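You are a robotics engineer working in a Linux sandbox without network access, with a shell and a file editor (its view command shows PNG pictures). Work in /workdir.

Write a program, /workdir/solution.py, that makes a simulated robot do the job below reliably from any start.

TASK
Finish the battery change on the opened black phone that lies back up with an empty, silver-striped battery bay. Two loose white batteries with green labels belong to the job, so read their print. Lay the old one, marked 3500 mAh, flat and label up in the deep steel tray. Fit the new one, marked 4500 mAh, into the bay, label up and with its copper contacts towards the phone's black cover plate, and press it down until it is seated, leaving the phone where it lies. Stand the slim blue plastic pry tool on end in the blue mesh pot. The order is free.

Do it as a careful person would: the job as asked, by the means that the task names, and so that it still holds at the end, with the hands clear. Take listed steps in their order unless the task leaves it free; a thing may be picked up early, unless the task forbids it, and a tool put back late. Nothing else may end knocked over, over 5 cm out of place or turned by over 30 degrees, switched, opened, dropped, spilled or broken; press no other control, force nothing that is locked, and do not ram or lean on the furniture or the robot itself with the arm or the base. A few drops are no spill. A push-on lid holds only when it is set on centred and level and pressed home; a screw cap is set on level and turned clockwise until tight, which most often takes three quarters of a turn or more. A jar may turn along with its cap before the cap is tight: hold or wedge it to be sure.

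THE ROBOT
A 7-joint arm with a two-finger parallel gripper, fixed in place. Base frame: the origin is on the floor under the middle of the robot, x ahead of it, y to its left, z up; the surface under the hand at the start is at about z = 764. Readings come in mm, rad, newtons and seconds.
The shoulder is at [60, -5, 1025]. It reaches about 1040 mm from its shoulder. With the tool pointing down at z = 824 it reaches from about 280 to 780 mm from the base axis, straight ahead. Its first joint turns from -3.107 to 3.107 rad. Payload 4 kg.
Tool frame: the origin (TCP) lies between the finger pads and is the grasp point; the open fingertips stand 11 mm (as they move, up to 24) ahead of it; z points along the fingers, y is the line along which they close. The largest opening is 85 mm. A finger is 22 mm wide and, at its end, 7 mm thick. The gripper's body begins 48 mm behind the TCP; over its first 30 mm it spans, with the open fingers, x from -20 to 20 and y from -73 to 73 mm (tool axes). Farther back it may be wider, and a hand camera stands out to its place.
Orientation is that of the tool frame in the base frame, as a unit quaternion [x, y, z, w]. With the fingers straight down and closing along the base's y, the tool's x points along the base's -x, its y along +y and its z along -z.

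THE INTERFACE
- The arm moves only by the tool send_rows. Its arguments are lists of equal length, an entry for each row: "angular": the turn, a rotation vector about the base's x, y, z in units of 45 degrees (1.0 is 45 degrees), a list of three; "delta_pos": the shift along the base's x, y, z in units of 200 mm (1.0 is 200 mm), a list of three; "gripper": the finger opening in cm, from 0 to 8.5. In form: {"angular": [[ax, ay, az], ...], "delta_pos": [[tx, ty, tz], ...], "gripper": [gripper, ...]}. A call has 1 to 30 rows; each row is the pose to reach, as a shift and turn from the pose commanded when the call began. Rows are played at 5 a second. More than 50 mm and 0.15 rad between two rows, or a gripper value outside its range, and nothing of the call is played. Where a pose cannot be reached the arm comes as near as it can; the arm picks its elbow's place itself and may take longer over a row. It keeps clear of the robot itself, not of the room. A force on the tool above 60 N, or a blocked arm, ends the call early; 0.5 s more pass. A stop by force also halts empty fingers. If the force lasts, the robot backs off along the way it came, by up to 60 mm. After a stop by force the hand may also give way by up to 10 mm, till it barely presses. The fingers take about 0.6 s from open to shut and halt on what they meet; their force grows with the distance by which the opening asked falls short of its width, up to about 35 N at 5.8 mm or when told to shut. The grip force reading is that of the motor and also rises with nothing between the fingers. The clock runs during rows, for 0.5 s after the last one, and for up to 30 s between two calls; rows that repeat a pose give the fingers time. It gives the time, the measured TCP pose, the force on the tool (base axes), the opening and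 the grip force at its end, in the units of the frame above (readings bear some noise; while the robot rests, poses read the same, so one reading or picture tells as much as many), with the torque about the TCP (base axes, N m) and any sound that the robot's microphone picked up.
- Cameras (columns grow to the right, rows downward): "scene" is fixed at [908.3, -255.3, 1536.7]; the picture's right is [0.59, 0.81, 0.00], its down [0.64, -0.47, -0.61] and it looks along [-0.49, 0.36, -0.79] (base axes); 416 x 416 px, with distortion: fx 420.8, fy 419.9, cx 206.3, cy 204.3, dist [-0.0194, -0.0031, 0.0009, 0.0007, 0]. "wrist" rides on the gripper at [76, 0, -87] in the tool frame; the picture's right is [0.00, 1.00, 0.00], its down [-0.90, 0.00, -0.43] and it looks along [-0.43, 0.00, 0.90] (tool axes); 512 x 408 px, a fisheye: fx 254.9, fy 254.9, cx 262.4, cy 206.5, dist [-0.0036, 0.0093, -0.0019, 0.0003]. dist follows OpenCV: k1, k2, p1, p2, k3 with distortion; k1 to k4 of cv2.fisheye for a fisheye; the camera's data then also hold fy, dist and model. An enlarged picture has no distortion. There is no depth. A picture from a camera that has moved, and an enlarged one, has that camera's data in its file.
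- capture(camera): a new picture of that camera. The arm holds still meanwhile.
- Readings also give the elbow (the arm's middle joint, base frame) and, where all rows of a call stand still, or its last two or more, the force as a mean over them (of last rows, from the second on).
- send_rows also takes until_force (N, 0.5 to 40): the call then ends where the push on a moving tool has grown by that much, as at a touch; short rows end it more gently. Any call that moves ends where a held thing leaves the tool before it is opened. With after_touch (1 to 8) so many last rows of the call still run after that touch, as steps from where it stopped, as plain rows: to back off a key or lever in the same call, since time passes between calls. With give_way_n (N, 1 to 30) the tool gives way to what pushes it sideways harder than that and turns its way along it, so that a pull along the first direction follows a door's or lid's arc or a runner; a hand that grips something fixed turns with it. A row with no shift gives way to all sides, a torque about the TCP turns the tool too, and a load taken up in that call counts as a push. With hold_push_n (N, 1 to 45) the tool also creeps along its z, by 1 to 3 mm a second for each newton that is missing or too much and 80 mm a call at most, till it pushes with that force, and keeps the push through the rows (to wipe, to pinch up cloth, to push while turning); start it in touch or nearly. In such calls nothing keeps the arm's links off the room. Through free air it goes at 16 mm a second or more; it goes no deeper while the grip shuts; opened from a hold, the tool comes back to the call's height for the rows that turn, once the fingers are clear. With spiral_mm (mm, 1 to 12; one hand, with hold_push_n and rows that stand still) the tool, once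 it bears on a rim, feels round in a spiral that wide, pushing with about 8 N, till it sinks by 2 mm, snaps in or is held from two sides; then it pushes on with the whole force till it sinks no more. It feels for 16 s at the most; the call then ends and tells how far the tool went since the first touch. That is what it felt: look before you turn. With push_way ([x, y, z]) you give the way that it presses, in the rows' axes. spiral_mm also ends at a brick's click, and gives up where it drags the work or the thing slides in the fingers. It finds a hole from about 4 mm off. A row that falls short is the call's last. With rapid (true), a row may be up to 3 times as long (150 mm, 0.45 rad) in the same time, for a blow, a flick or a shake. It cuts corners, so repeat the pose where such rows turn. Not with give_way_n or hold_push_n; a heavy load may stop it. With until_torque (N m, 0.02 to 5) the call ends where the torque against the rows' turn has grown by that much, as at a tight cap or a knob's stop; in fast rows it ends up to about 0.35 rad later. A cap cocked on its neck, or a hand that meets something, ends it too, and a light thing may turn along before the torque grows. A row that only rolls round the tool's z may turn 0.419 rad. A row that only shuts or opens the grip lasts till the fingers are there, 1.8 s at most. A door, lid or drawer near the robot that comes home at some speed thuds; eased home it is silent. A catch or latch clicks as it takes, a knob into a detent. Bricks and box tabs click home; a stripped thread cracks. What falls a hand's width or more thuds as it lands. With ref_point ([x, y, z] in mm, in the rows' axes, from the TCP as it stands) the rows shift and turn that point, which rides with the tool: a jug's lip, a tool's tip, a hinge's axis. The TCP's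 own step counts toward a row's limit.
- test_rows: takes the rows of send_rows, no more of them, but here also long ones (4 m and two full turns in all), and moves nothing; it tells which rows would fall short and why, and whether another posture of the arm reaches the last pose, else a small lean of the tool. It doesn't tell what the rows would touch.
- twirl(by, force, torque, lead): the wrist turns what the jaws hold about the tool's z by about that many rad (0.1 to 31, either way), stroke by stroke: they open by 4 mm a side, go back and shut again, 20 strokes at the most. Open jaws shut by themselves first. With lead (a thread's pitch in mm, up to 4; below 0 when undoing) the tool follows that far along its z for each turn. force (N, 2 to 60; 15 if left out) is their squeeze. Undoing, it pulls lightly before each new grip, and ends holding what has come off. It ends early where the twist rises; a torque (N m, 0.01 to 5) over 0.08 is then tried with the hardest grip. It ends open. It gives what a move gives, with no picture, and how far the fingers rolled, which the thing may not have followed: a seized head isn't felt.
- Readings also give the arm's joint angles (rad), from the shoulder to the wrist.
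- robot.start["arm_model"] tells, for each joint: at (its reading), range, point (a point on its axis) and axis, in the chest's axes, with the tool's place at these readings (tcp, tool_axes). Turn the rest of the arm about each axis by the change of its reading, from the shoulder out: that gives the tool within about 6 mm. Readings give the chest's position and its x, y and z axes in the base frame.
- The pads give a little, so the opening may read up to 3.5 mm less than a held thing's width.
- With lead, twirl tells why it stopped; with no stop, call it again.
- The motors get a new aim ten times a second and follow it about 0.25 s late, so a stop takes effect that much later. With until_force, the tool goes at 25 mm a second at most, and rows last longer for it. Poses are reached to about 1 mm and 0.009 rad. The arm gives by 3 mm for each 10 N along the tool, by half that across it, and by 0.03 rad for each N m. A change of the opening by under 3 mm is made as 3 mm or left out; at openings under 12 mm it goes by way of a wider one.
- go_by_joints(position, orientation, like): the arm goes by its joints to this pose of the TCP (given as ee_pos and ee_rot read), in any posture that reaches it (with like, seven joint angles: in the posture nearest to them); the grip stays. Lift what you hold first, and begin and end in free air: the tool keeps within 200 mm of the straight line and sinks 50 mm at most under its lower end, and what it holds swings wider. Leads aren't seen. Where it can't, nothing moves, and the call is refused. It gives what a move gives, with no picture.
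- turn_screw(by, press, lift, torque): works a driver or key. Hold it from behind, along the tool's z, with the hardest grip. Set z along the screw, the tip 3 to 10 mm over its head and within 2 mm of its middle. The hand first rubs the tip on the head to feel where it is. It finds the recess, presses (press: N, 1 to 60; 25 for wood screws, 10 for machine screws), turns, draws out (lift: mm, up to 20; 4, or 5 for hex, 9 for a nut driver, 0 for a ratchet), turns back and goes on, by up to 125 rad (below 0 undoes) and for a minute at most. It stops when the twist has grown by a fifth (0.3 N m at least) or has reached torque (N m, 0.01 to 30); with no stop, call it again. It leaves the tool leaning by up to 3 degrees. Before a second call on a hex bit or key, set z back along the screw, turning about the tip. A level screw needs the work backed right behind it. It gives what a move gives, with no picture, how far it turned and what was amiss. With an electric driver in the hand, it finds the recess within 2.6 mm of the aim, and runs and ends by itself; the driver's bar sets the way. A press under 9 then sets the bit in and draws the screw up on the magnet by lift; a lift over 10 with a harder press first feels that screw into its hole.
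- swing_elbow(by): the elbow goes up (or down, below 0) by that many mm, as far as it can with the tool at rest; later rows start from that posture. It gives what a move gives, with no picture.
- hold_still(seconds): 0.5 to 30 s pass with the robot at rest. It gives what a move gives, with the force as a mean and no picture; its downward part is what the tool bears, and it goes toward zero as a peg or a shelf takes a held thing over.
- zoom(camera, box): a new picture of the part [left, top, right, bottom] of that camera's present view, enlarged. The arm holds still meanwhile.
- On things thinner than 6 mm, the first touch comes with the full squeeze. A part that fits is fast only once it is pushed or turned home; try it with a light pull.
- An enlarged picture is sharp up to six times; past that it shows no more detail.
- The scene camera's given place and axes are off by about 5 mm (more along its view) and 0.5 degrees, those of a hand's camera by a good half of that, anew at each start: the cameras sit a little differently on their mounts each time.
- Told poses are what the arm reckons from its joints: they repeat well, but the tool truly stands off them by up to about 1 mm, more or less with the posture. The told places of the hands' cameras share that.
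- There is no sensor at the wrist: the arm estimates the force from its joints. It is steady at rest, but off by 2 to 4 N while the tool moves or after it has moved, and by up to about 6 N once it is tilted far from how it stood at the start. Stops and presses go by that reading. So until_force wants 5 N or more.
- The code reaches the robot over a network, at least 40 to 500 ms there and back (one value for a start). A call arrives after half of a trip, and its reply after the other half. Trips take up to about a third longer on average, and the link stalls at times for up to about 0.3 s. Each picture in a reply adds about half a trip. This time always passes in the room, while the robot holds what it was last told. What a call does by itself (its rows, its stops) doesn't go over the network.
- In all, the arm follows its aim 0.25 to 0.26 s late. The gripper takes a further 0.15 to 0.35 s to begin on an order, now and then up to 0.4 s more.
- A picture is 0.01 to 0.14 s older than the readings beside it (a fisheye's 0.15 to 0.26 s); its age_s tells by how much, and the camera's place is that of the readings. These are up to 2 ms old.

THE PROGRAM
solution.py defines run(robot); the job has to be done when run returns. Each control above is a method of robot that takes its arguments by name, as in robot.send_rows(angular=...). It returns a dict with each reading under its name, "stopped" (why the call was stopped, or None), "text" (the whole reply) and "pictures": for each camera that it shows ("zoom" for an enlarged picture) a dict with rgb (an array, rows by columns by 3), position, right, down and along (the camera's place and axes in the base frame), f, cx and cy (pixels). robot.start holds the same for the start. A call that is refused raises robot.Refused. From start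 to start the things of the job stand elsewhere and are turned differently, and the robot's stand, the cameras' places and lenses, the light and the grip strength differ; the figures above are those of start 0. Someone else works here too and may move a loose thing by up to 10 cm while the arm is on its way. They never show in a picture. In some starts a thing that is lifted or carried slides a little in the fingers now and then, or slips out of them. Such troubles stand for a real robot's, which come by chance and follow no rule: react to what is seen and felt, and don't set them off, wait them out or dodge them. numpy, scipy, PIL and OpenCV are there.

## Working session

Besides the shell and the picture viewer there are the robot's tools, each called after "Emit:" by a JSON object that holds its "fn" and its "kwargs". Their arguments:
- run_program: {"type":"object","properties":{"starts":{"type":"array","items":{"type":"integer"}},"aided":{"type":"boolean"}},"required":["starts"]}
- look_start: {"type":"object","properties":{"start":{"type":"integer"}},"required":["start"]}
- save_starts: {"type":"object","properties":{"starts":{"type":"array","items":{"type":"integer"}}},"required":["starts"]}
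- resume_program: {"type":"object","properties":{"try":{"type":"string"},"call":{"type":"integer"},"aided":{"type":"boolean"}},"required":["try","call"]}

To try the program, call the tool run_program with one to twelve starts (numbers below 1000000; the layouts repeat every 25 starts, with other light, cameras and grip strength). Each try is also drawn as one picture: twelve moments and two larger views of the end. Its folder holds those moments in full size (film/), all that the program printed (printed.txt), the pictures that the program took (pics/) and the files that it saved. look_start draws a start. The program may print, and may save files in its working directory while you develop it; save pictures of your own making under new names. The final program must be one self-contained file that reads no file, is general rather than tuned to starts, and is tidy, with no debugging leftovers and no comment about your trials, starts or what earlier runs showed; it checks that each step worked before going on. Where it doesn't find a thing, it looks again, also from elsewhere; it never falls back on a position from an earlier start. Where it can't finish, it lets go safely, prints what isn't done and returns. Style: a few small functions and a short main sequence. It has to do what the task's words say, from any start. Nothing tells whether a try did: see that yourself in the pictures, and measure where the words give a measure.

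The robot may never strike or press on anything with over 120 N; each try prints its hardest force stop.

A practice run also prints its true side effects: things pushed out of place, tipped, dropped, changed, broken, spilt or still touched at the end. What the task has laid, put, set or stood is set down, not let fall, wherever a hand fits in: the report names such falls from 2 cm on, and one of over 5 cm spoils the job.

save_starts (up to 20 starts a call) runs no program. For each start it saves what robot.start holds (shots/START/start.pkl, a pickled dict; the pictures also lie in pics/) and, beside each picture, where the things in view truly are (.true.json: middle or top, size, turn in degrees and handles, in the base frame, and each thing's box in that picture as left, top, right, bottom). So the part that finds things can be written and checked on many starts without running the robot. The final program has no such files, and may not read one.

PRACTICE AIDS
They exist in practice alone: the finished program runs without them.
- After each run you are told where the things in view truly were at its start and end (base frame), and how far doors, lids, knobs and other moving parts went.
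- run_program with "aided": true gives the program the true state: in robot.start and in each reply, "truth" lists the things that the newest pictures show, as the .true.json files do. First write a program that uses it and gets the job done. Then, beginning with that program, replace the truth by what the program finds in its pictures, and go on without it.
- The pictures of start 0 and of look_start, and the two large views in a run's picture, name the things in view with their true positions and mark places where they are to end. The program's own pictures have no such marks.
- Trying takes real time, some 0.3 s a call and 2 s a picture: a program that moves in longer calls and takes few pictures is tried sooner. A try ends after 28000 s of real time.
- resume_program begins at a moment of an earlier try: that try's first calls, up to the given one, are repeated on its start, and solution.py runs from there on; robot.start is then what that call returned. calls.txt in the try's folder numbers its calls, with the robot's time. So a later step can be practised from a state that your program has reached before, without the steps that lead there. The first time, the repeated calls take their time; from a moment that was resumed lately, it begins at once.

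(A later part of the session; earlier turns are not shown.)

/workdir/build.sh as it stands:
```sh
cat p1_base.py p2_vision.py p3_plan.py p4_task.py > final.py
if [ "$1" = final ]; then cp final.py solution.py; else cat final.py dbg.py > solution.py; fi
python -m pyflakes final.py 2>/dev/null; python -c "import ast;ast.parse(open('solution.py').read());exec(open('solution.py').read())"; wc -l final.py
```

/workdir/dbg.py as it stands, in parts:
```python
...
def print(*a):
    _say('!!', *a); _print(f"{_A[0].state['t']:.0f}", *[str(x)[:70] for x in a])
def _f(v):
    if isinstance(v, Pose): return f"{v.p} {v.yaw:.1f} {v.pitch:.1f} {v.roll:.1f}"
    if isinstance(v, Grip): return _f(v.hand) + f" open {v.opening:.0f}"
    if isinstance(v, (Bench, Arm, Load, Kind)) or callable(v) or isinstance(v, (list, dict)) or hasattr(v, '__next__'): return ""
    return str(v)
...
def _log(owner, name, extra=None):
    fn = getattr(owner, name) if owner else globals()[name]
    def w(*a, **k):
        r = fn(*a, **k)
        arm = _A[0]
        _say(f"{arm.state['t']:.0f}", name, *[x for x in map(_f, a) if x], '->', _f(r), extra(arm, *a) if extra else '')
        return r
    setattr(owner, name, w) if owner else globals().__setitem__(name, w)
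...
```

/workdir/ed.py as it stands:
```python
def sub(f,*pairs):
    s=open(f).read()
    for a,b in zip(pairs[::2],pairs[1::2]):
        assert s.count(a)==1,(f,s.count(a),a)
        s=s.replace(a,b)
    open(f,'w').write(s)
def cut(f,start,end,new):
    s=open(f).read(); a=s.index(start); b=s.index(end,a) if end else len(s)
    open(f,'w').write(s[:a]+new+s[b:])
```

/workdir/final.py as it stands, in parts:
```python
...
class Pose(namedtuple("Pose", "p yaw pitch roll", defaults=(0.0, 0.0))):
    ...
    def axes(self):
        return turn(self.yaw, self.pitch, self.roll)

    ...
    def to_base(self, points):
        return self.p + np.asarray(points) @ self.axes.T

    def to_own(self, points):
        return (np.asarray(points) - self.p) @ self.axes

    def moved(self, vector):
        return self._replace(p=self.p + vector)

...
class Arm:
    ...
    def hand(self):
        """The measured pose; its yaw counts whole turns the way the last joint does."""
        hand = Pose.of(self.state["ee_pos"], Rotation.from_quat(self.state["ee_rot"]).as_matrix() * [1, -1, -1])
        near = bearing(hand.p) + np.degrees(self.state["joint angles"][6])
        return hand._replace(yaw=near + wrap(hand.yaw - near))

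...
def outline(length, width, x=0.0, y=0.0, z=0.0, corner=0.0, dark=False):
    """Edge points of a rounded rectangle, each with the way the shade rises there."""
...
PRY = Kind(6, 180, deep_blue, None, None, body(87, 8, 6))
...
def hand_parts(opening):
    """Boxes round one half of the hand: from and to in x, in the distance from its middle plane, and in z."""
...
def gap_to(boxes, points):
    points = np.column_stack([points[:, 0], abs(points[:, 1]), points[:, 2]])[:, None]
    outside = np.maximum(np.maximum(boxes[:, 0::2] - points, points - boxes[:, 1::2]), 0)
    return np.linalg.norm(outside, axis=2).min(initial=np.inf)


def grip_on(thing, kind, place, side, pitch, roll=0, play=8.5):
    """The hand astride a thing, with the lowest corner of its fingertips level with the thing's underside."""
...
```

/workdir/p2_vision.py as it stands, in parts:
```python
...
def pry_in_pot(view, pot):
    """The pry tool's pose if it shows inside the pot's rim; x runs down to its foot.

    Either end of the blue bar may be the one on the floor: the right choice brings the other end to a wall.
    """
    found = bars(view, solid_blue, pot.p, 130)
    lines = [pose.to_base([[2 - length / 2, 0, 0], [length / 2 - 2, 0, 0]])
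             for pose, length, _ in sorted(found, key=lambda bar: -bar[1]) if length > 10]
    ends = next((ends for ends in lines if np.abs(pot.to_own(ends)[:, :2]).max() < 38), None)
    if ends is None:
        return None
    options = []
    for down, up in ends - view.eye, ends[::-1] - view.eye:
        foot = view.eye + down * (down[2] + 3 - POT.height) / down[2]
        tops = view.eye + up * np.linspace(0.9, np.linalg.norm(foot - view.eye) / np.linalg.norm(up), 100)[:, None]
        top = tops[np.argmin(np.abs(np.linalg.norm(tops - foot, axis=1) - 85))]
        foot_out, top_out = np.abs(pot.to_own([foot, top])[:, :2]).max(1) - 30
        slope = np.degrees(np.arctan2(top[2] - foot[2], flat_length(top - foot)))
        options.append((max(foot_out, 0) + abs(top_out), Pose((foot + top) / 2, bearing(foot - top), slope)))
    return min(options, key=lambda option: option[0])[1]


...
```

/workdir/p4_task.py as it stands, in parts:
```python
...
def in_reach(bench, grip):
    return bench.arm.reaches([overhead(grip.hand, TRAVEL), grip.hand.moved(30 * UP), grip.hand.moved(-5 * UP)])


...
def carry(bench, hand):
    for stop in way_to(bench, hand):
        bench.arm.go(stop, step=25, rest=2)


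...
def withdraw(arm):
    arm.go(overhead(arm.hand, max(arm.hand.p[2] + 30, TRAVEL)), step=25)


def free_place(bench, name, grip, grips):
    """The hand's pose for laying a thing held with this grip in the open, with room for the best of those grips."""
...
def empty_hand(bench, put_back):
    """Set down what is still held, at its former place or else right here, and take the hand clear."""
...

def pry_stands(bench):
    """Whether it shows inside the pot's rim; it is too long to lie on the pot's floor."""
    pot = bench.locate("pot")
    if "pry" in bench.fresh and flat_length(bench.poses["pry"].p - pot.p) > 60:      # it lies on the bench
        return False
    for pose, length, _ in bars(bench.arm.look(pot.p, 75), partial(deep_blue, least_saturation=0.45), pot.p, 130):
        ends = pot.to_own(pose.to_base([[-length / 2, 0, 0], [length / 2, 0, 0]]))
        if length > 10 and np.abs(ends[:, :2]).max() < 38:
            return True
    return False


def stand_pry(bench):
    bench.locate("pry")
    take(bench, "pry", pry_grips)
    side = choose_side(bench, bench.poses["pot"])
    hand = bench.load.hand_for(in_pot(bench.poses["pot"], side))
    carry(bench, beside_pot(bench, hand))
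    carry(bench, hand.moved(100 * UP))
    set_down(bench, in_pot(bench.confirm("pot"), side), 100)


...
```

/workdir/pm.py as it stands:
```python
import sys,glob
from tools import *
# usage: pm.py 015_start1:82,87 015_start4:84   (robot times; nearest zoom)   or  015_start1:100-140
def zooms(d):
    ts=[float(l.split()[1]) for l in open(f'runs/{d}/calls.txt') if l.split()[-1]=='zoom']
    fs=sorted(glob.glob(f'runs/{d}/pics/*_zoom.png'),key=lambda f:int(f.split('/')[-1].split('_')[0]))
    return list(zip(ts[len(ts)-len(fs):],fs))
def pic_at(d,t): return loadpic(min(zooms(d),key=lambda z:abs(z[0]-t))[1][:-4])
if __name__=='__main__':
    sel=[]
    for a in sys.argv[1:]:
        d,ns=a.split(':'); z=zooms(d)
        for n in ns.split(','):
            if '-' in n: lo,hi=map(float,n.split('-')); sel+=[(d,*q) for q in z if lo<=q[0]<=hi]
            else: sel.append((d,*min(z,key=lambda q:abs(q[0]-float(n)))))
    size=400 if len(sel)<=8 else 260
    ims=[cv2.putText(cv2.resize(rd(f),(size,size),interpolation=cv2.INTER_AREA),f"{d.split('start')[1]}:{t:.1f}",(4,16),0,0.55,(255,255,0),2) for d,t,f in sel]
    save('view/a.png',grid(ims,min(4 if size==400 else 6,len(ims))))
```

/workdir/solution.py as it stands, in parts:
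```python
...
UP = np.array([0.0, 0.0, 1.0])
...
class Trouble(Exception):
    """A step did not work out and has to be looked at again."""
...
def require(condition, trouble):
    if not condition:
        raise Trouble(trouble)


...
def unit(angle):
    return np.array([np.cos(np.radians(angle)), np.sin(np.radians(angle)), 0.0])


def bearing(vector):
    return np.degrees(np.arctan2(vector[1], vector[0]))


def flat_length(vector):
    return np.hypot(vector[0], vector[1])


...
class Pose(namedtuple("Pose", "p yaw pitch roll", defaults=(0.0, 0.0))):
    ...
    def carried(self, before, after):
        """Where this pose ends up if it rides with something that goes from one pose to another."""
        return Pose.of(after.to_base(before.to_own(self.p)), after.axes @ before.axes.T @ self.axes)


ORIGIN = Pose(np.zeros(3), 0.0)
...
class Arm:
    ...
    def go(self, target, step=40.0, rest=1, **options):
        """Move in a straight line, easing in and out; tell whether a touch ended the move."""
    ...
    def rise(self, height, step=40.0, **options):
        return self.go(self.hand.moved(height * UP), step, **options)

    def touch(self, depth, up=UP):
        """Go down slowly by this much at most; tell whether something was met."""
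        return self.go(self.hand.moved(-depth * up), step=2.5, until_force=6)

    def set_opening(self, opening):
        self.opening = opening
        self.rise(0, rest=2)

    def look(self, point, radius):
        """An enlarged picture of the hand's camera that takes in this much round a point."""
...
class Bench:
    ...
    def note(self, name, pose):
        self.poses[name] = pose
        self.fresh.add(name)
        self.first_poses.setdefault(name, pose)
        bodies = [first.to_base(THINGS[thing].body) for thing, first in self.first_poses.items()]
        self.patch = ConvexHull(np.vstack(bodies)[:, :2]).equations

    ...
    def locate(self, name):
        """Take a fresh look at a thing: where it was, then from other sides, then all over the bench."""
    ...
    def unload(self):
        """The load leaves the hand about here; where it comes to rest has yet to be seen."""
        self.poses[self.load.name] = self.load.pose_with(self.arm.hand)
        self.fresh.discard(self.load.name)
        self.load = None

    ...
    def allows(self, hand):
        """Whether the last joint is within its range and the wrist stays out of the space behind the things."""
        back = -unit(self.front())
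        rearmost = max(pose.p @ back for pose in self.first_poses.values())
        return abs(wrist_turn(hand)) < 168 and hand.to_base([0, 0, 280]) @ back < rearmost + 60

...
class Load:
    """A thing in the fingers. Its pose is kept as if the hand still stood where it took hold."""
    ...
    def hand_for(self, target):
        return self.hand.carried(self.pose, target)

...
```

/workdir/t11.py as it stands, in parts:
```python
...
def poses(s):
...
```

```bash
cd /workdir; cat > t_fish.py <<'EOF'
from final import *
pot=Pose(np.array([0,0,850.]),45.)
walls=pot.to_base(np.vstack([outline(65,65,corner=6,z=-l)[:,:3] for l in np.arange(0,60,2.)]))
cases={'205':Pose(np.array([0,4,795.]),-89,39),'diag':Pose(np.array([0,0,795.]),-90,38),'202':Pose(np.array([-12,20,804.]),-132,56),'111':Pose(np.array([-10,15,803.]),-115,54),'mid':Pose(np.array([0,0,802.]),-135,48)}
for n,c in cases.items():
    pry=c.moved(3*c.axes[:,2]); res=[]
    for place,pitch,roll,lift in product(range(-42,-10,3),range(-60,1,6),(0,10,-10,20,-20),(0,2)):
        g=grip_on(pry,PRY,place,0,pitch,roll,play=5); h=g.hand.moved(lift*pry.axes[:,2])
        res.append((round(gap_to(hand_parts(g.opening),h.to_own(walls)),1),place,pitch,roll,lift,round(h.pitch)))
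    print(n,sorted(res)[::-1][:4])
EOF
python t_fish.py
```

```text
205 [(np.float64(0.0), -12, 0, 20, 2, 39), (np.float64(0.0), -12, 0, 20, 0, 39), (np.float64(0.0), -12, 0, 10, 2, 39), (np.float64(0.0), -12, 0, 10, 0, 39)]
diag [(np.float64(0.6), -27, -30, 0, 2, 8), (np.float64(0.5), -21, -36, 0, 2, 2), (np.float64(0.2), -36, -18, 0, 2, 20), (np.float64(0.1), -30, -24, 0, 0, 14)]
202 [(np.float64(0.0), -12, 0, 20, 2, 56), (np.float64(0.0), -12, 0, 20, 0, 56), (np.float64(0.0), -12, 0, 10, 2, 56), (np.float64(0.0), -12, 0, 10, 0, 56)]
111 [(np.float64(0.0), -12, 0, 20, 2, 54), (np.float64(0.0), -12, 0, 20, 0, 54), (np.float64(0.0), -12, 0, 10, 2, 54), (np.float64(0.0), -12, 0, 10, 0, 54)]
mid [(np.float64(9.5), -33, -48, 0, 2, 0), (np.float64(8.2), -33, -48, 0, 0, 0), (np.float64(7.7), -30, -48, 0, 2, 0), (np.float64(7.7), -36, -42, 0, 2, 6)]
```

```bash
cd /workdir && python - <<'EOF'
from ed import *
sub('p2_vision.py','''        options.append((max(foot_out, 0) + abs(top_out), Pose((foot + top) / 2, bearing(foot - top), slope)))''',
'''        axis = Pose((foot + top) / 2, bearing(foot - top), slope)
        options.append((max(foot_out, 0) + abs(top_out), axis.moved(3 * axis.axes[:, 2])))''')
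cut('p4_task.py','def pry_stands(bench):','def stand_pry(bench):','''def look_into_pot(bench):
    """The pry tool's pose, if it is in the pot."""
    pot = bench.locate("pot")
    if "pry" in bench.fresh and flat_length(bench.poses["pry"].p - pot.p) > 60:      # it lies on the bench
        return None
    return pry_in_pot(bench.arm.look(pot.p, 75), pot)


def pry_stands(bench):
    pry = look_into_pot(bench)
    return pry is not None and pry.pitch > 47


def fish_out(bench, pry):
    """Lift a pry tool that has slid from corner to corner out of the pot, and lay it on the bench."""
    arm = bench.arm
    bench.note("pry", pry)
    grips = [grip_on(pry, PRY, -30, 0, -22, play=5), grip_on(pry, PRY, 30, 180, 22, play=5)]
    grip = next((grip for grip in grips if bench.allows(grip.hand) and in_reach(bench, grip)), None)
    require(grip, "pry is out of reach in the pot")
    laying, up, arm.opening = free_place(bench, "pry", grip, pry_grips), grip.hand.axes[:, 2], grip.opening
    arm.go(grip.hand.moved(70 * up), rest=2)
    arm.touch(70, up)
    arm.set_opening(0)
    steeper = pry.moved(25 * UP)._replace(pitch=pry.pitch + 15)      # so that its ends come free of the walls
    arm.go(grip.hand.carried(pry, steeper), step=5)
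    arm.rise(80, step=15)
    bench.load = Load(arm, "pry", pry.carried(grip.hand, arm.hand), grip.opening)
    require(bench.load.held, "the fingers missed pry in the pot")
    carry(bench, laying.moved(15 * UP))
    empty_hand(bench, put_back=False)


''')
sub('p4_task.py','''def stand_pry(bench):
''','''def stand_pry(bench):
    if sunken := look_into_pot(bench):
        fish_out(bench, sunken)
''')
EOF
cat > pot_drop.py <<'EOF'

JOBS = {k: v for k, v in JOBS.items() if 'pry' in k}
_set_down = set_down; _n = [0]
def set_down(bench, target, height):
    arm, load = bench.arm, bench.load
    if height < 50 or _n[0] >= len(DROPS): return _set_down(bench, target, height)
    h = DROPS[_n[0]]; _n[0] += 1
    arm.go(load.hand_for(target).moved(100 * UP))
    if h > 0: arm.go(load.hand_for(target).moved(h * UP), step=10)
    else:
        foot = Pose(bench.poses['pot'].p - 78 * UP + 22 * unit(target.yaw), target.yaw, 66)
        low = foot.moved(foot.axes @ [-43.5, 0, 0])
        arm.go(load.hand_for(low).moved(95 * UP)); arm.go(load.hand_for(low).moved(8 * UP), step=10, until_force=10)
    bench.unload(); arm.set_opening(load.opening); withdraw(arm)
    raise Trouble('test drop')
_lip = look_into_pot
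def look_into_pot(bench):
    r = _lip(bench)
    if r: print('in pot', _f(r.carried(Pose(bench.poses['pot'].p, 0.), ORIGIN)))
    return r
_log(None, 'fish_out')
EOF
sh build.sh && (echo "DROPS=[100]"; cat pot_drop.py) >> solution.py
```

```text
1139 final.py
```

Emit:
{"fn": "run_program", "kwargs": {"starts": [4,22,12]}}

```text
start 4: the program ran to its end; ended at 137 s after 88 calls; force stops 0; side effects: none; picture: runs/040_start4/film.png
truly, at the start (base frame, mm): old 3500 mAh battery middle [651.0, 297.0, 766.0], turned -45.0 degrees; inside of the steel wash tray top [495.0, 269.0, 767.0], turned 45.0 degrees; smartphone middle [648.0, 174.0, 770.0], turned 136.0 degrees; pry tool middle [692.0, 71.0, 770.0], turned -19.0 degrees; blue tool pot top [764.0, -42.0, 767.0], turned -45.0 degrees; phone back cover middle [330.0, 374.0, 767.0], turned -45.0 degrees; heat button middle [433.0, 393.0, 819.0], slid to -0.0 (shut 0.0, open 2.0); vacuum button middle [435.0, 391.0, 792.0], slid to -0.0 (shut 0.0, open 2.0); long usb lead middle [288.0, 594.0, 836.0]; perforated silicone pad middle [457.0, 498.0, 863.0], turned -46.0 degrees; usb plug middle [503.0, 393.0, 767.0], turned -57.0 degrees; steel wash tray middle [495.0, 269.0, 779.0], turned 45.0 degrees; screen separator middle [502.0, 538.0, 814.0], turned -45.0 degrees; earbud case lid middle [534.0, 415.0, 779.0], turned to -0.0 degrees (shut 0.0, open 100.0); earbud case middle [534.0, 415.0, 767.0], turned -45.0 degrees; separator cord middle [537.0, 588.0, 836.0]
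truly, at the end (base frame, mm): old 3500 mAh battery middle [651.0, 297.0, 766.0], turned -45.0 degrees; inside of the steel wash tray top [495.0, 269.0, 767.0], turned 45.0 degrees; smartphone middle [648.0, 174.0, 770.0], turned 136.0 degrees; pry tool middle [784.0, -28.0, 812.0], turned 120.0 degrees; blue tool pot top [764.0, -42.0, 767.0], turned -45.0 degrees; mesh tool pot middle [764.0, -42.0, 808.0], turned -45.0 degrees; small work mat top [693.0, 108.0, 767.0], turned -45.0 degrees; board shield middle [614.0, 139.0, 773.0], turned 136.0 degrees; new 4500 mAh battery middle [782.0, 125.0, 769.0], turned -45.0 degrees; display frame middle [916.0, -70.0, 767.0], turned -32.0 degrees; bent tweezers middle [905.0, 36.0, 765.0], turned -36.0 degrees; thick usb plug middle [906.0, -135.0, 774.0], turned 25.0 degrees; bent tweezer leg middle [911.0, 36.0, 765.0], turned to -0.0 degrees (shut 0.0, open 5.0); shallow bench drawer middle [619.0, 213.0, 707.0], slid to 0.0 (shut 0.0, open 270.0); crumpled tissue middle [952.0, 88.0, 773.0], its own corners [[914.0, 84.0, 764.0], [958.0, 56.0, 765.0], [992.0, 92.0, 772.0], [949.0, 123.0, 768.0]], 86% lying open; rubber sheet middle [982.0, -113.0, 762.0], turned -45.0 degrees
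truly, parts that move: heat button slides from 0 (shut) to 2 (open) mm: -0 at the start, -0 to -0 on the way, -0 at the end; vacuum button slides from 0 (shut) to 2 (open) mm: -0 at the start, -0 to -0 on the way, -0 at the end; earbud case lid turns from 0 (shut) to 100 (open) degrees: -0 at the start, -0 to -0 on the way, -0 at the end; shallow bench drawer slides from 0 (shut) to 270 (open) mm: 0 at the start, 0 to 0 on the way, 0 at the end; white phone power key slides from 0 (shut) to 0 (open) mm: -0 at the start, -0 to -0 on the way, -0 at the end; white phone charging port slides from 0 (shut) to 0 (open) mm: 0 at the start, 0 to 0 on the way, 0 at the end; bent tweezer leg turns from 0 (shut) to 5 (open) degrees: -0 at the start, -0 to -0 on the way, -0 at the end
129 trouble: test drop
137 in pot [ 19.6  12.  -39.5] -138.8 83.0 0.0
137 all done

start 22: the program ran to its end; ended at 196 s after 108 calls; force stops 0; side effects: none; picture: runs/040_start22/film.png
truly, at the start (base frame, mm): old 3500 mAh battery middle [474.0, 333.0, 766.0], turned -45.0 degrees; inside of the steel wash tray top [311.0, 263.0, 767.0], turned 73.0 degrees; smartphone middle [488.0, 191.0, 770.0], turned -45.0 degrees; pry tool middle [501.0, 105.0, 770.0], turned -58.0 degrees; blue tool pot top [573.0, -22.0, 767.0], turned -38.0 degrees; small work mat top [516.0, 143.0, 767.0], turned -45.0 degrees; board shield middle [522.0, 226.0, 773.0], turned -45.0 degrees; steel wash tray middle [311.0, 263.0, 779.0], turned 73.0 degrees; spare parts box middle [659.0, 403.0, 1024.0], turned -45.0 degrees; spare parts box middle [662.0, 405.0, 997.0], turned -46.0 degrees; new 4500 mAh battery middle [605.0, 160.0, 769.0], turned -45.0 degrees; spare parts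 box middle [727.0, 336.0, 1024.0], turned -44.0 degrees; mesh tool pot middle [573.0, -22.0, 808.0], turned -38.0 degrees; spare parts box middle [661.0, 407.0, 970.0], turned -45.0 degrees; spare parts box middle [592.0, 469.0, 1024.0], turned -44.0 degrees; spare parts box middle [729.0, 338.0, 997.0], turned -44.0 degrees
truly, at the end (base frame, mm): old 3500 mAh battery middle [474.0, 333.0, 766.0], turned -45.0 degrees; inside of the steel wash tray top [311.0, 263.0, 767.0], turned 73.0 degrees; smartphone middle [488.0, 192.0, 770.0], turned -45.0 degrees; pry tool middle [573.0, -2.0, 811.0], turned -81.0 degrees; blue tool pot top [574.0, -26.0, 767.0], turned -42.0 degrees; mesh tool pot middle [574.0, -26.0, 808.0], turned -42.0 degrees; small work mat top [516.0, 144.0, 767.0], turned -45.0 degrees; new 4500 mAh battery middle [606.0, 161.0, 769.0], turned -45.0 degrees; board shield middle [523.0, 226.0, 773.0], turned -45.0 degrees; thick usb plug middle [729.0, -99.0, 774.0], turned 25.0 degrees; display frame middle [739.0, -35.0, 767.0], turned -32.0 degrees; bent tweezers middle [728.0, 72.0, 765.0], turned -36.0 degrees; bent tweezer leg middle [735.0, 71.0, 765.0], turned to -0.0 degrees (shut 0.0, open 5.0); shallow bench drawer middle [442.0, 249.0, 707.0], slid to 0.0 (shut 0.0, open 270.0); steel wash tray middle [311.0, 263.0, 779.0], turned 73.0 degrees; crumpled tissue middle [775.0, 124.0, 773.0], its own corners [[737.0, 120.0, 764.0], [781.0, 91.0, 765.0], [815.0, 128.0, 772.0], [772.0, 159.0, 768.0]], 86% lying open
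truly, parts that move: shallow bench drawer slides from 0 (shut) to 270 (open) mm: 0 at the start, 0 to 0 on the way, 0 at the end; heat button slides from 0 (shut) to 2 (open) mm: -0 at the start, -0 to -0 on the way, -0 at the end; vacuum button slides from 0 (shut) to 2 (open) mm: -0 at the start, -0 to -0 on the way, -0 at the end; earbud case lid turns from 0 (shut) to 100 (open) degrees: -0 at the start, -0 to -0 on the way, -0 at the end; white phone charging port slides from 0 (shut) to 0 (open) mm: 0 at the start, 0 to 0 on the way, 0 at the end; white phone power key slides from 0 (shut) to 0 (open) mm: -0 at the start, -0 to -0 on the way, -0 at the end; bent tweezer leg turns from 0 (shut) to 5 (open) degrees: -0 at the start, -0 to -0 on the way, -0 at the end
85 trouble: test drop
92 in pot [ -1.4  -2.1 -54.8] 94.5 35.7 -0.0
95 in pot [ -0.7  -1.5 -54.5] 92.5 36.0 0.0
194 in pot [ -2.6  20.5 -40.5] -127.4 72.1 0.0
194 all done

start 12: the program ran to its end; ended at 132 s after 86 calls; force stops 0; side effects: none; picture: runs/040_start12/film.png
truly, at the start (base frame, mm): old 3500 mAh battery middle [580.0, 226.0, 766.0], turned -45.0 degrees; inside of the steel wash tray top [454.0, 147.0, 767.0], turned -133.0 degrees; smartphone middle [594.0, 85.0, 770.0], turned -45.0 degrees; pry tool middle [639.0, -51.0, 770.0], turned -54.0 degrees; blue tool pot top [693.0, -113.0, 767.0], turned -45.0 degrees; mesh tool pot middle [693.0, -113.0, 808.0], turned -45.0 degrees
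truly, at the end (base frame, mm): old 3500 mAh battery middle [580.0, 226.0, 766.0], turned -45.0 degrees; inside of the steel wash tray top [454.0, 147.0, 767.0], turned -133.0 degrees; smartphone middle [594.0, 85.0, 770.0], turned -45.0 degrees; pry tool middle [705.0, -93.0, 811.0], turned -114.0 degrees; blue tool pot top [694.0, -114.0, 767.0], turned -46.0 degrees; mesh tool pot middle [694.0, -114.0, 808.0], turned -46.0 degrees; small work mat top [622.0, 37.0, 767.0], turned -45.0 degrees; new 4500 mAh battery middle [712.0, 54.0, 769.0], turned -45.0 degrees; board shield middle [629.0, 119.0, 773.0], turned -45.0 degrees; bent tweezers middle [834.0, -34.0, 765.0], turned -36.0 degrees; display frame middle [845.0, -141.0, 767.0], turned -32.0 degrees; bent tweezer leg middle [841.0, -35.0, 765.0], turned to -0.0 degrees (shut 0.0, open 5.0); thick usb plug middle [835.0, -205.0, 774.0], turned 25.0 degrees; steel wash tray middle [454.0, 147.0, 779.0], turned -133.0 degrees; shallow bench drawer middle [548.0, 142.0, 707.0], slid to 0.0 (shut 0.0, open 270.0); crumpled tissue middle [881.0, 18.0, 773.0], its own corners [[843.0, 13.0, 764.0], [887.0, -15.0, 765.0], [921.0, 22.0, 772.0], [878.0, 52.0, 768.0]], 86% lying open
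truly, parts that move: heat button slides from 0 (shut) to 2 (open) mm: -0 at the start, -0 to -0 on the way, -0 at the end; shallow bench drawer slides from 0 (shut) to 270 (open) mm: 0 at the start, 0 to 0 on the way, 0 at the end; vacuum button slides from 0 (shut) to 2 (open) mm: -0 at the start, -0 to -0 on the way, -0 at the end; earbud case lid turns from 0 (shut) to 100 (open) degrees: -0 at the start, -0 to -0 on the way, -0 at the end; white phone charging port slides from 0 (shut) to 0 (open) mm: 0 at the start, 0 to 0 on the way, 0 at the end; white phone power key slides from 0 (shut) to 0 (open) mm: -0 at the start, -0 to -0 on the way, -0 at the end; bent tweezer leg turns from 0 (shut) to 5 (open) degrees: -0 at the start, -0 to -0 on the way, -0 at the end
70 trouble: stopped in row 13: the held thing left the tool
123 trouble: test drop
131 in pot [ 11.4  16.7 -39.8] -97.8 79.0 -0.0
131 all done
```

```bash
cd /workdir; sed -n '/test drop/,/choose_side/p' runs/040_start22/log.txt | cut -c1-150; python - <<'EOF'
from ed import *
sub('pot_drop.py','''foot = Pose(bench.poses['pot'].p - 78 * UP + 22 * unit(target.yaw), target.yaw, 66)''',
'''foot = Pose(bench.poses['pot'].p - 78 * UP + 33 * unit(target.yaw), target.yaw, 62) if h == 0 else Pose(bench.poses['pot'].p - 78 * UP - 28 * unit(target.yaw), target.yaw, 104)''')
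EOF
sh build.sh && (echo "DROPS=[0,-1,0,-1]"; cat pot_drop.py) >> solution.py
```

```text
!! trouble: test drop
92 locate pot -> [572.7 -22.  848.5] 51.4 -0.0 0.0 
!! in pot [ -1.4  -2.1 -54.8] 94.5 35.7 -0.0
95 locate pot -> [572.6 -22.2 848.5] 51.4 -0.0 0.0 
!! in pot [ -0.7  -1.5 -54.5] 92.5 36.0 0.0
95 free_place pry [572.4 -34.9 827.5] 92.5 14.0 -0.0 open 13 -> [467.3  55.6 793.6] 15.0 -22.0 0.0 
110 touch 70 [-0.   0.2  1. ] -> True hand [572.4 -34.8 832. ] 92.5 14.0 -0.0 w 12.8 F [-0.7 -0.3  0. ] thud
112 set_opening 0 -> None hand [572.6 -34.3 832.7] 92.5 14.1 -0.1 w 6.0 F [-0.2 -0.6  1. ] thud
124 carry [467.3  55.6 808.6] 15.0 -22.0 0.0 -> None 
126 touch 44.60000000000002 -> True hand [467.7  55.8 795.4] 15.2 -22.4 -0.2 w 6.0 F [-1.5  0.8  0.9] thud
128 set_opening 13.000000000000005 -> None hand [468.1  55.6 795.4] 15.2 -22.4 -0.3 w 12.8 F [-1.3  0.6  0.3] thud
132 fish_out [571.9 -23.7 793.9] 92.5 36.0 0.0 -> None 
135 locate pry -> [493.   62.8 773. ] 14.7 0.0 0.0 
135 choose_grip pry 7 -> [455.3  52.9 793.5] 14.7 -30.0 -0.0 open 17 
141 confirm pry -> [493.5  61.8 773. ] 14.6 0.0 0.0 
149 touch 22 [0. 0. 1.] -> True hand [455.8  52.7 793.2] 14.4 -29.9 0.1 w 16.8 F [0.6 0.1 0. ] thud
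153 set_opening 0 -> None hand [456.2  51.3 793.4] 14.6 -30.2 0.1 w 5.5 F [-1.3 -1.4  4. ] thud
158 measure -> None in hand [ 23.1   0.7 -37.3] -0.1 30.2 -0.1 w 5.5
158 choose_side [572.5 -24.3 848. ] 48.4 -0.0 0.0 -> 273.38764189430856 
1139 final.py
```

Emit:
{"fn": "run_program", "kwargs": {"starts": [2,4,14]}}

```text
start 2: the program ran to its end; ended at 749 s after 456 calls; force stops 0; side effects: none; picture: runs/041_start2/film.png
truly, at the start (base frame, mm): old 3500 mAh battery middle [580.0, 297.0, 766.0], turned -45.0 degrees; inside of the steel wash tray top [424.0, 242.0, 767.0], turned -128.0 degrees; smartphone middle [587.0, 178.0, 770.0], turned -39.0 degrees; pry tool middle [645.0, 61.0, 770.0], turned -103.0 degrees; blue tool pot top [693.0, -42.0, 767.0], turned -45.0 degrees; steel wash tray middle [424.0, 242.0, 779.0], turned -128.0 degrees; vacuum button middle [364.0, 392.0, 792.0], slid to -0.0 (shut 0.0, open 2.0); spare parts box middle [698.0, 433.0, 1024.0], turned -44.0 degrees; spare parts box middle [628.0, 506.0, 1021.0], turned -44.0 degrees; earbud case lid middle [464.0, 415.0, 779.0], turned to -0.0 degrees (shut 0.0, open 100.0); usb plug middle [432.0, 393.0, 767.0], turned -57.0 degrees; spare parts box middle [701.0, 436.0, 997.0], turned -44.0 degrees; jar lid middle [591.0, 470.0, 847.0], turned -45.0 degrees; spare parts box middle [636.0, 502.0, 970.0], turned -44.0 degrees; perforated silicone pad middle [386.0, 498.0, 863.0], turned -45.0 degrees; spare parts box middle [701.0, 436.0, 970.0], turned -45.0 degrees
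truly, at the end (base frame, mm): old 3500 mAh battery middle [580.0, 297.0, 766.0], turned -45.0 degrees; inside of the steel wash tray top [424.0, 242.0, 767.0], turned -128.0 degrees; smartphone middle [587.0, 179.0, 770.0], turned -39.0 degrees; pry tool middle [689.0, -19.0, 810.0], turned 96.0 degrees; blue tool pot top [690.0, -46.0, 767.0], turned -46.0 degrees; mesh tool pot middle [690.0, -46.0, 808.0], turned -46.0 degrees; small work mat top [623.0, 108.0, 767.0], turned -45.0 degrees; new 4500 mAh battery middle [712.0, 125.0, 769.0], turned -45.0 degrees; board shield middle [618.0, 217.0, 773.0], turned -39.0 degrees; display frame middle [845.0, -70.0, 767.0], turned -32.0 degrees; bent tweezers middle [834.0, 37.0, 765.0], turned -36.0 degrees; thick usb plug middle [835.0, -134.0, 774.0], turned 25.0 degrees; bent tweezer leg middle [841.0, 36.0, 765.0], turned to -0.0 degrees (shut 0.0, open 5.0); shallow bench drawer middle [548.0, 213.0, 707.0], slid to 0.0 (shut 0.0, open 270.0); crumpled tissue middle [881.0, 89.0, 773.0], its own corners [[843.0, 84.0, 764.0], [887.0, 56.0, 765.0], [921.0, 93.0, 772.0], [878.0, 123.0, 768.0]], 86% lying open; steel wash tray middle [424.0, 242.0, 779.0], turned -128.0 degrees
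truly, parts that move: vacuum button slides from 0 (shut) to 2 (open) mm: -0 at the start, -0 to -0 on the way, -0 at the end; earbud case lid turns from 0 (shut) to 100 (open) degrees: -0 at the start, -0 to -0 on the way, -0 at the end; shallow bench drawer slides from 0 (shut) to 270 (open) mm: 0 at the start, 0 to 0 on the way, 0 at the end; white phone charging port slides from 0 (shut) to 0 (open) mm: 0 at the start, 0 to 0 on the way, 0 at the end; white phone power key slides from 0 (shut) to 0 (open) mm: -0 at the start, -0 to -0 on the way, -0 at the end; bent tweezer leg turns from 0 (shut) to 5 (open) degrees: -0 at the start, -0 to -0 on the way, -0 at the end
64 trouble: stopped in row 16: the held thing left the tool
166 trouble: test drop
171 in pot [ -1.1   1.8 -54.3] -85.9 36.5 0.0
174 in pot [ -1.1   2.  -54.8] -86.3 35.7 0.0
253 trouble: test drop
262 in pot [ -1.2  -2.2 -54.6] 86.7 36.0 0.0
264 in pot [ -0.9  -1.8 -54.2] 85.3 36.6 -0.0
334 trouble: pot is not where it was
390 trouble: pot is not where it was
395 trouble while emptying the hand: stopped in row 17: the held thing left the tool
437 trouble: pot is not where it was
490 trouble: pot is not where it was
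556 trouble: test drop
562 in pot [  2.6   1.8 -54.5] -92.2 36.1 0.0
564 in pot [  2.8   1.7 -54.9] -92.5 35.6 0.0
646 trouble: test drop
655 in pot [  2.5  -1.5 -54.6] 91.8 36.0 -0.0
657 in pot [  2.9  -2.  -54.7] 91.7 35.9 -0.0
748 in pot [ -0.2  24.  -41.2] -91.7 70.2 0.0
748 all done

start 4: the program ran to its end; ended at 367 s after 315 calls; force stops 0; side effects: none; picture: runs/041_start4/film.png
truly, at the start (base frame, mm): old 3500 mAh battery middle [651.0, 297.0, 766.0], turned -45.0 degrees; inside of the steel wash tray top [495.0, 269.0, 767.0], turned 45.0 degrees; smartphone middle [648.0, 174.0, 770.0], turned 136.0 degrees; pry tool middle [692.0, 71.0, 770.0], turned -19.0 degrees; blue tool pot top [764.0, -42.0, 767.0], turned -45.0 degrees; phone back cover middle [330.0, 374.0, 767.0], turned -45.0 degrees; heat button middle [433.0, 393.0, 819.0], slid to -0.0 (shut 0.0, open 2.0); vacuum button middle [435.0, 391.0, 792.0], slid to -0.0 (shut 0.0, open 2.0); long usb lead middle [288.0, 594.0, 836.0]; perforated silicone pad middle [457.0, 498.0, 863.0], turned -46.0 degrees; usb plug middle [503.0, 393.0, 767.0], turned -57.0 degrees; steel wash tray middle [495.0, 269.0, 779.0], turned 45.0 degrees; screen separator middle [502.0, 538.0, 814.0], turned -45.0 degrees; earbud case lid middle [534.0, 415.0, 779.0], turned to -0.0 degrees (shut 0.0, open 100.0); earbud case middle [534.0, 415.0, 767.0], turned -45.0 degrees; separator cord middle [537.0, 588.0, 836.0]
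truly, at the end (base frame, mm): old 3500 mAh battery middle [651.0, 297.0, 766.0], turned -45.0 degrees; inside of the steel wash tray top [495.0, 269.0, 767.0], turned 45.0 degrees; smartphone middle [648.0, 174.0, 770.0], turned 136.0 degrees; pry tool middle [763.0, -54.0, 799.0], turned -87.0 degrees; blue tool pot top [766.0, -54.0, 767.0], turned -42.0 degrees; mesh tool pot middle [766.0, -54.0, 808.0], turned -42.0 degrees; small work mat top [693.0, 108.0, 767.0], turned -45.0 degrees; board shield middle [614.0, 139.0, 773.0], turned 136.0 degrees; new 4500 mAh battery middle [782.0, 125.0, 769.0], turned -45.0 degrees; thick usb plug middle [906.0, -135.0, 774.0], turned 25.0 degrees; display frame middle [916.0, -70.0, 767.0], turned -32.0 degrees; bent tweezers middle [905.0, 36.0, 765.0], turned -36.0 degrees; bent tweezer leg middle [911.0, 36.0, 765.0], turned to -0.0 degrees (shut 0.0, open 5.0); crumpled tissue middle [952.0, 88.0, 773.0], its own corners [[914.0, 84.0, 764.0], [958.0, 56.0, 765.0], [992.0, 92.0, 772.0], [949.0, 123.0, 768.0]], 86% lying open; shallow bench drawer middle [619.0, 213.0, 707.0], slid to 0.0 (shut 0.0, open 270.0); rubber sheet middle [982.0, -113.0, 762.0], turned -45.0 degrees
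truly, parts that move: heat button slides from 0 (shut) to 2 (open) mm: -0 at the start, -0 to -0 on the way, -0 at the end; vacuum button slides from 0 (shut) to 2 (open) mm: -0 at the start, -0 to -0 on the way, -0 at the end; earbud case lid turns from 0 (shut) to 100 (open) degrees: -0 at the start, -0 to -0 on the way, -0 at the end; shallow bench drawer slides from 0 (shut) to 270 (open) mm: 0 at the start, 0 to 0 on the way, 0 at the end; white phone power key slides from 0 (shut) to 0 (open) mm: -0 at the start, -0 to -0 on the way, -0 at the end; white phone charging port slides from 0 (shut) to 0 (open) mm: 0 at the start, 0 to 0 on the way, 0 at the end; bent tweezer leg turns from 0 (shut) to 5 (open) degrees: -0 at the start, -0 to -0 on the way, -0 at the end
120 trouble: test drop
126 in pot [ -1.1  -0.8 -52.6] 89.8 39.6 -0.0
128 in pot [ -1.   -0.7 -52.7] 89.7 39.5 -0.0
148 trouble: the fingers missed pry in the pot
158 in pot [ -1.7  -2.  -54.4] 90.2 36.5 0.0
160 in pot [ -1.4  -2.1 -54.5] 89.8 36.3 -0.0
181 trouble: the fingers missed pry in the pot
190 in pot [ -1.2  -2.4 -54.3] 91.4 36.5 0.0
192 in pot [ -1.   -2.2 -53.9] 90.5 37.1 -0.0
275 trouble: test drop
282 in pot [ -0.6  -0.9 -52.4] 1.3 40.0 0.0
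285 in pot [ -0.6  -0.6 -52.2] 2.1 40.2 0.0
285 trouble: pry is out of reach in the pot
288 in pot [ -0.8  -0.7 -52.3] 1.6 40.3 0.0
291 in pot [ -0.8  -0.8 -52.3] 1.6 40.3 -0.0
291 trouble: pry is out of reach in the pot
295 in pot [ -0.5  -0.7 -52.3] 1.5 40.1 -0.0
297 in pot [ -0.8  -0.8 -52.2] 1.5 40.3 0.0
297 trouble: pry is out of reach in the pot
301 in pot [ -0.8  -0.7 -52.3] 2.0 40.3 -0.0
303 in pot [ -0.7  -0.7 -52.3] 1.5 40.1 0.0
303 trouble: pry is out of reach in the pot
307 in pot [ -0.4  -0.9 -52.8] 1.9 39.3 0.0
309 in pot [ -1.    0.4 -52.2] 4.0 40.3 0.0
309 trouble: pry is out of reach in the pot
313 in pot [ -0.9  -0.7 -52.3] 1.6 40.4 0.0
315 in pot [ -0.9  -1.  -52.2] 1.5 40.2 0.0
315 trouble: pry is out of reach in the pot
319 in pot [ -0.6  -0.8 -52.2] 1.5 40.1 0.0
321 in pot [ -0.8  -0.8 -52.3] 1.7 40.4 0.0
321 trouble: pry is out of reach in the pot
325 in pot [ -0.7  -0.8 -52.8] 1.7 39.3 -0.0
327 in pot [ -1.1   0.5 -52.2] 3.9 40.4 0.0
327 trouble: pry is out of reach in the pot
331 in pot [ -0.7  -0.7 -52.3] 1.5 40.2 0.0
334 in pot [ -0.8  -0.9 -52.3] 1.9 40.4 -0.0
334 trouble: pry is out of reach in the pot
338 in pot [ -0.7   0.4 -52.8] 3.9 39.4 -0.0
340 in pot [ -0.8  -0.5 -52.3] 2.4 40.3 -0.0
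340 trouble: pry is out of reach in the pot
344 in pot [ -0.7  -1.  -52.3] 1.5 40.3 0.0
346 in pot [ -0.5   0.3 -52.3] 3.7 40.1 0.0
346 trouble: pry is out of reach in the pot
350 in pot [ -0.8   0.6 -52.9] 3.5 39.3 0.0
352 in pot [ -0.6  -0.7 -52.9] 1.6 39.2 -0.0
352 trouble: pry is out of reach in the pot
356 in pot [ -0.6  -0.3 -52.3] 2.9 40.0 0.0
358 in pot [ -0.6  -0.5 -52.3] 2.4 40.1 0.0
358 trouble: pry is out of reach in the pot
362 in pot [ -0.7  -0.9 -52.8] 1.4 39.3 0.0
364 in pot [ -0.5  -0.7 -52.3] 1.5 40.1 0.0
364 trouble: pry is out of reach in the pot
366 not done: the pry tool does not stand in the pot

start 14: the program ran to its end; ended at 576 s after 301 calls; force stops 0; side effects: none; picture: runs/041_start14/film.png
truly, at the start (base frame, mm): old 3500 mAh battery middle [474.0, 333.0, 766.0], turned -45.0 degrees; inside of the steel wash tray top [302.0, 272.0, 767.0], turned -115.0 degrees; smartphone middle [473.0, 202.0, 770.0], turned -48.0 degrees; pry tool middle [517.0, 44.0, 770.0], turned -39.0 degrees; blue tool pot top [587.0, -7.0, 767.0], turned -45.0 degrees; mesh tool pot middle [587.0, -7.0, 808.0], turned -45.0 degrees; small work mat top [516.0, 143.0, 767.0], turned -45.0 degrees; thick usb plug middle [729.0, -99.0, 774.0], turned 25.0 degrees; new 4500 mAh battery middle [605.0, 160.0, 769.0], turned -45.0 degrees; display frame middle [739.0, -35.0, 767.0], turned -32.0 degrees; bent tweezers middle [728.0, 72.0, 765.0], turned -36.0 degrees; bent tweezer leg middle [735.0, 71.0, 765.0], turned to -0.0 degrees (shut 0.0, open 5.0); board shield middle [509.0, 234.0, 773.0], turned -48.0 degrees; crumpled tissue middle [775.0, 124.0, 773.0], its own corners [[737.0, 120.0, 764.0], [781.0, 91.0, 765.0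], [815.0, 128.0, 772.0], [772.0, 159.0, 768.0]], 86% lying open; rubber sheet middle [805.0, -77.0, 762.0], turned -45.0 degrees; spare parts box middle [796.0, 266.0, 1024.0], turned -45.0 degrees
truly, at the end (base frame, mm): old 3500 mAh battery middle [474.0, 333.0, 766.0], turned -45.0 degrees; inside of the steel wash tray top [302.0, 272.0, 767.0], turned -115.0 degrees; smartphone middle [473.0, 202.0, 770.0], turned -48.0 degrees; pry tool middle [594.0, 21.0, 811.0], turned 169.0 degrees; blue tool pot top [588.0, -5.0, 767.0], turned -56.0 degrees; mesh tool pot middle [588.0, -5.0, 808.0], turned -56.0 degrees; small work mat top [517.0, 143.0, 767.0], turned -45.0 degrees; new 4500 mAh battery middle [606.0, 160.0, 769.0], turned -45.0 degrees; board shield middle [510.0, 234.0, 773.0], turned -48.0 degrees; display frame middle [739.0, -35.0, 767.0], turned -32.0 degrees; thick usb plug middle [729.0, -99.0, 774.0], turned 25.0 degrees; bent tweezers middle [728.0, 72.0, 765.0], turned -36.0 degrees; bent tweezer leg middle [735.0, 71.0, 765.0], turned to -0.0 degrees (shut 0.0, open 5.0); shallow bench drawer middle [442.0, 249.0, 707.0], slid to 0.0 (shut 0.0, open 270.0); crumpled tissue middle [775.0, 124.0, 773.0], its own corners [[737.0, 120.0, 764.0], [781.0, 91.0, 765.0], [815.0, 128.0, 772.0], [772.0, 159.0, 768.0]], 86% lying open; steel wash tray middle [302.0, 272.0, 779.0], turned -115.0 degrees
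truly, parts that move: bent tweezer leg turns from 0 (shut) to 5 (open) degrees: -0 at the start, -0 to -0 on the way, -0 at the end; shallow bench drawer slides from 0 (shut) to 270 (open) mm: 0 at the start, 0 to 0 on the way, 0 at the end; heat button slides from 0 (shut) to 2 (open) mm: -0 at the start, -0 to -0 on the way, -0 at the end; vacuum button slides from 0 (shut) to 2 (open) mm: -0 at the start, -0 to -0 on the way, -0 at the end; earbud case lid turns from 0 (shut) to 100 (open) degrees: -0 at the start, -0 to -0 on the way, -0 at the end; white phone charging port slides from 0 (shut) to 0 (open) mm: 0 at the start, 0 to 0 on the way, 0 at the end; white phone power key slides from 0 (shut) to 0 (open) mm: -0 at the start, -0 to -0 on the way, -0 at the end
94 trouble: test drop
100 in pot [  0.2   2.4 -54.5] -92.7 36.1 0.0
104 in pot [  0.3   2.6 -54.5] -92.8 36.2 0.0
180 trouble: pot is not where it was
257 trouble: test drop
264 in pot [ -0.6  -0.7 -53.3] 80.9 38.3 0.0
268 in pot [ -0.9  -0.9 -53.6] 82.0 37.9 0.0
360 trouble: test drop
366 in pot [  2.5   1.5 -54.2] -103.9 36.6 0.0
370 in pot [  2.7   1.7 -54.3] -103.9 36.4 0.0
459 trouble: test drop
466 in pot [  0.7  -0.9 -53.2] 78.4 38.5 0.0
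469 in pot [  1.3  -1.5 -52.8] 77.1 39.3 0.0
575 in pot [  6.1  23.3 -40.7] -98.4 71.2 0.0
575 all done
```

```bash
cd /workdir; cp keep2/solution.py solution.py; grep -B3 "pot is not where" runs/041_start2/log.txt runs/041_start14/log.txt -h | cut -c1-120 | head -24; python pm.py 041_start2:334,390,437,490,546 041_start14:180 && echo ok
```

```text
322 choose_side [689.1 -44.6 850.6] 41.1 -0.0 0.0 -> 266.1245755893963 
330 carry [677.4  81.8 889.2] -93.9 50.6 0.1 -> None 
334 carry [691.3 -43.1 949.2] -93.9 50.6 0.1 -> None 
!! trouble: pot is not where it was
--
378 choose_side [689.2 -45.  850.7] 41.1 -0.0 -0.0 -> 266.1144136129308 
386 carry [676.9  81.7 890.2] -93.9 50.7 0.0 -> None 
390 carry [690.3 -43.5 950.2] -93.9 50.7 0.0 -> None 
!! trouble: pot is not where it was
--
423 choose_side [689.1 -44.7 850.7] 41.2 -0.0 -0.0 -> 266.2330620647988 
432 carry [675.8  82.6 890.3] -93.8 51.2 -0.0 -> None 
437 carry [688.5 -42.9 950.3] -93.8 51.2 -0.0 -> None 
!! trouble: pot is not where it was
--
476 choose_side [689.1 -44.8 850.8] 41.2 -0.0 0.0 -> 266.1691781027125 
486 carry [676.7  81.9 889.6] -93.8 51.0 0.1 -> None 
490 carry [690.  -43.3 949.6] -93.8 51.0 0.1 -> None 
!! trouble: pot is not where it was
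--
168 choose_side [586.5  -4.1 849.9] 41.1 -0.0 0.0 -> 266.1438787232164 
176 carry [563.4 117.4 889.4] -93.9 50.9 0.0 -> None 
180 carry [586.2  -2.3 949.4] -93.9 50.9 0.0 -> None 
!! trouble: pot is not where it was
ok
```

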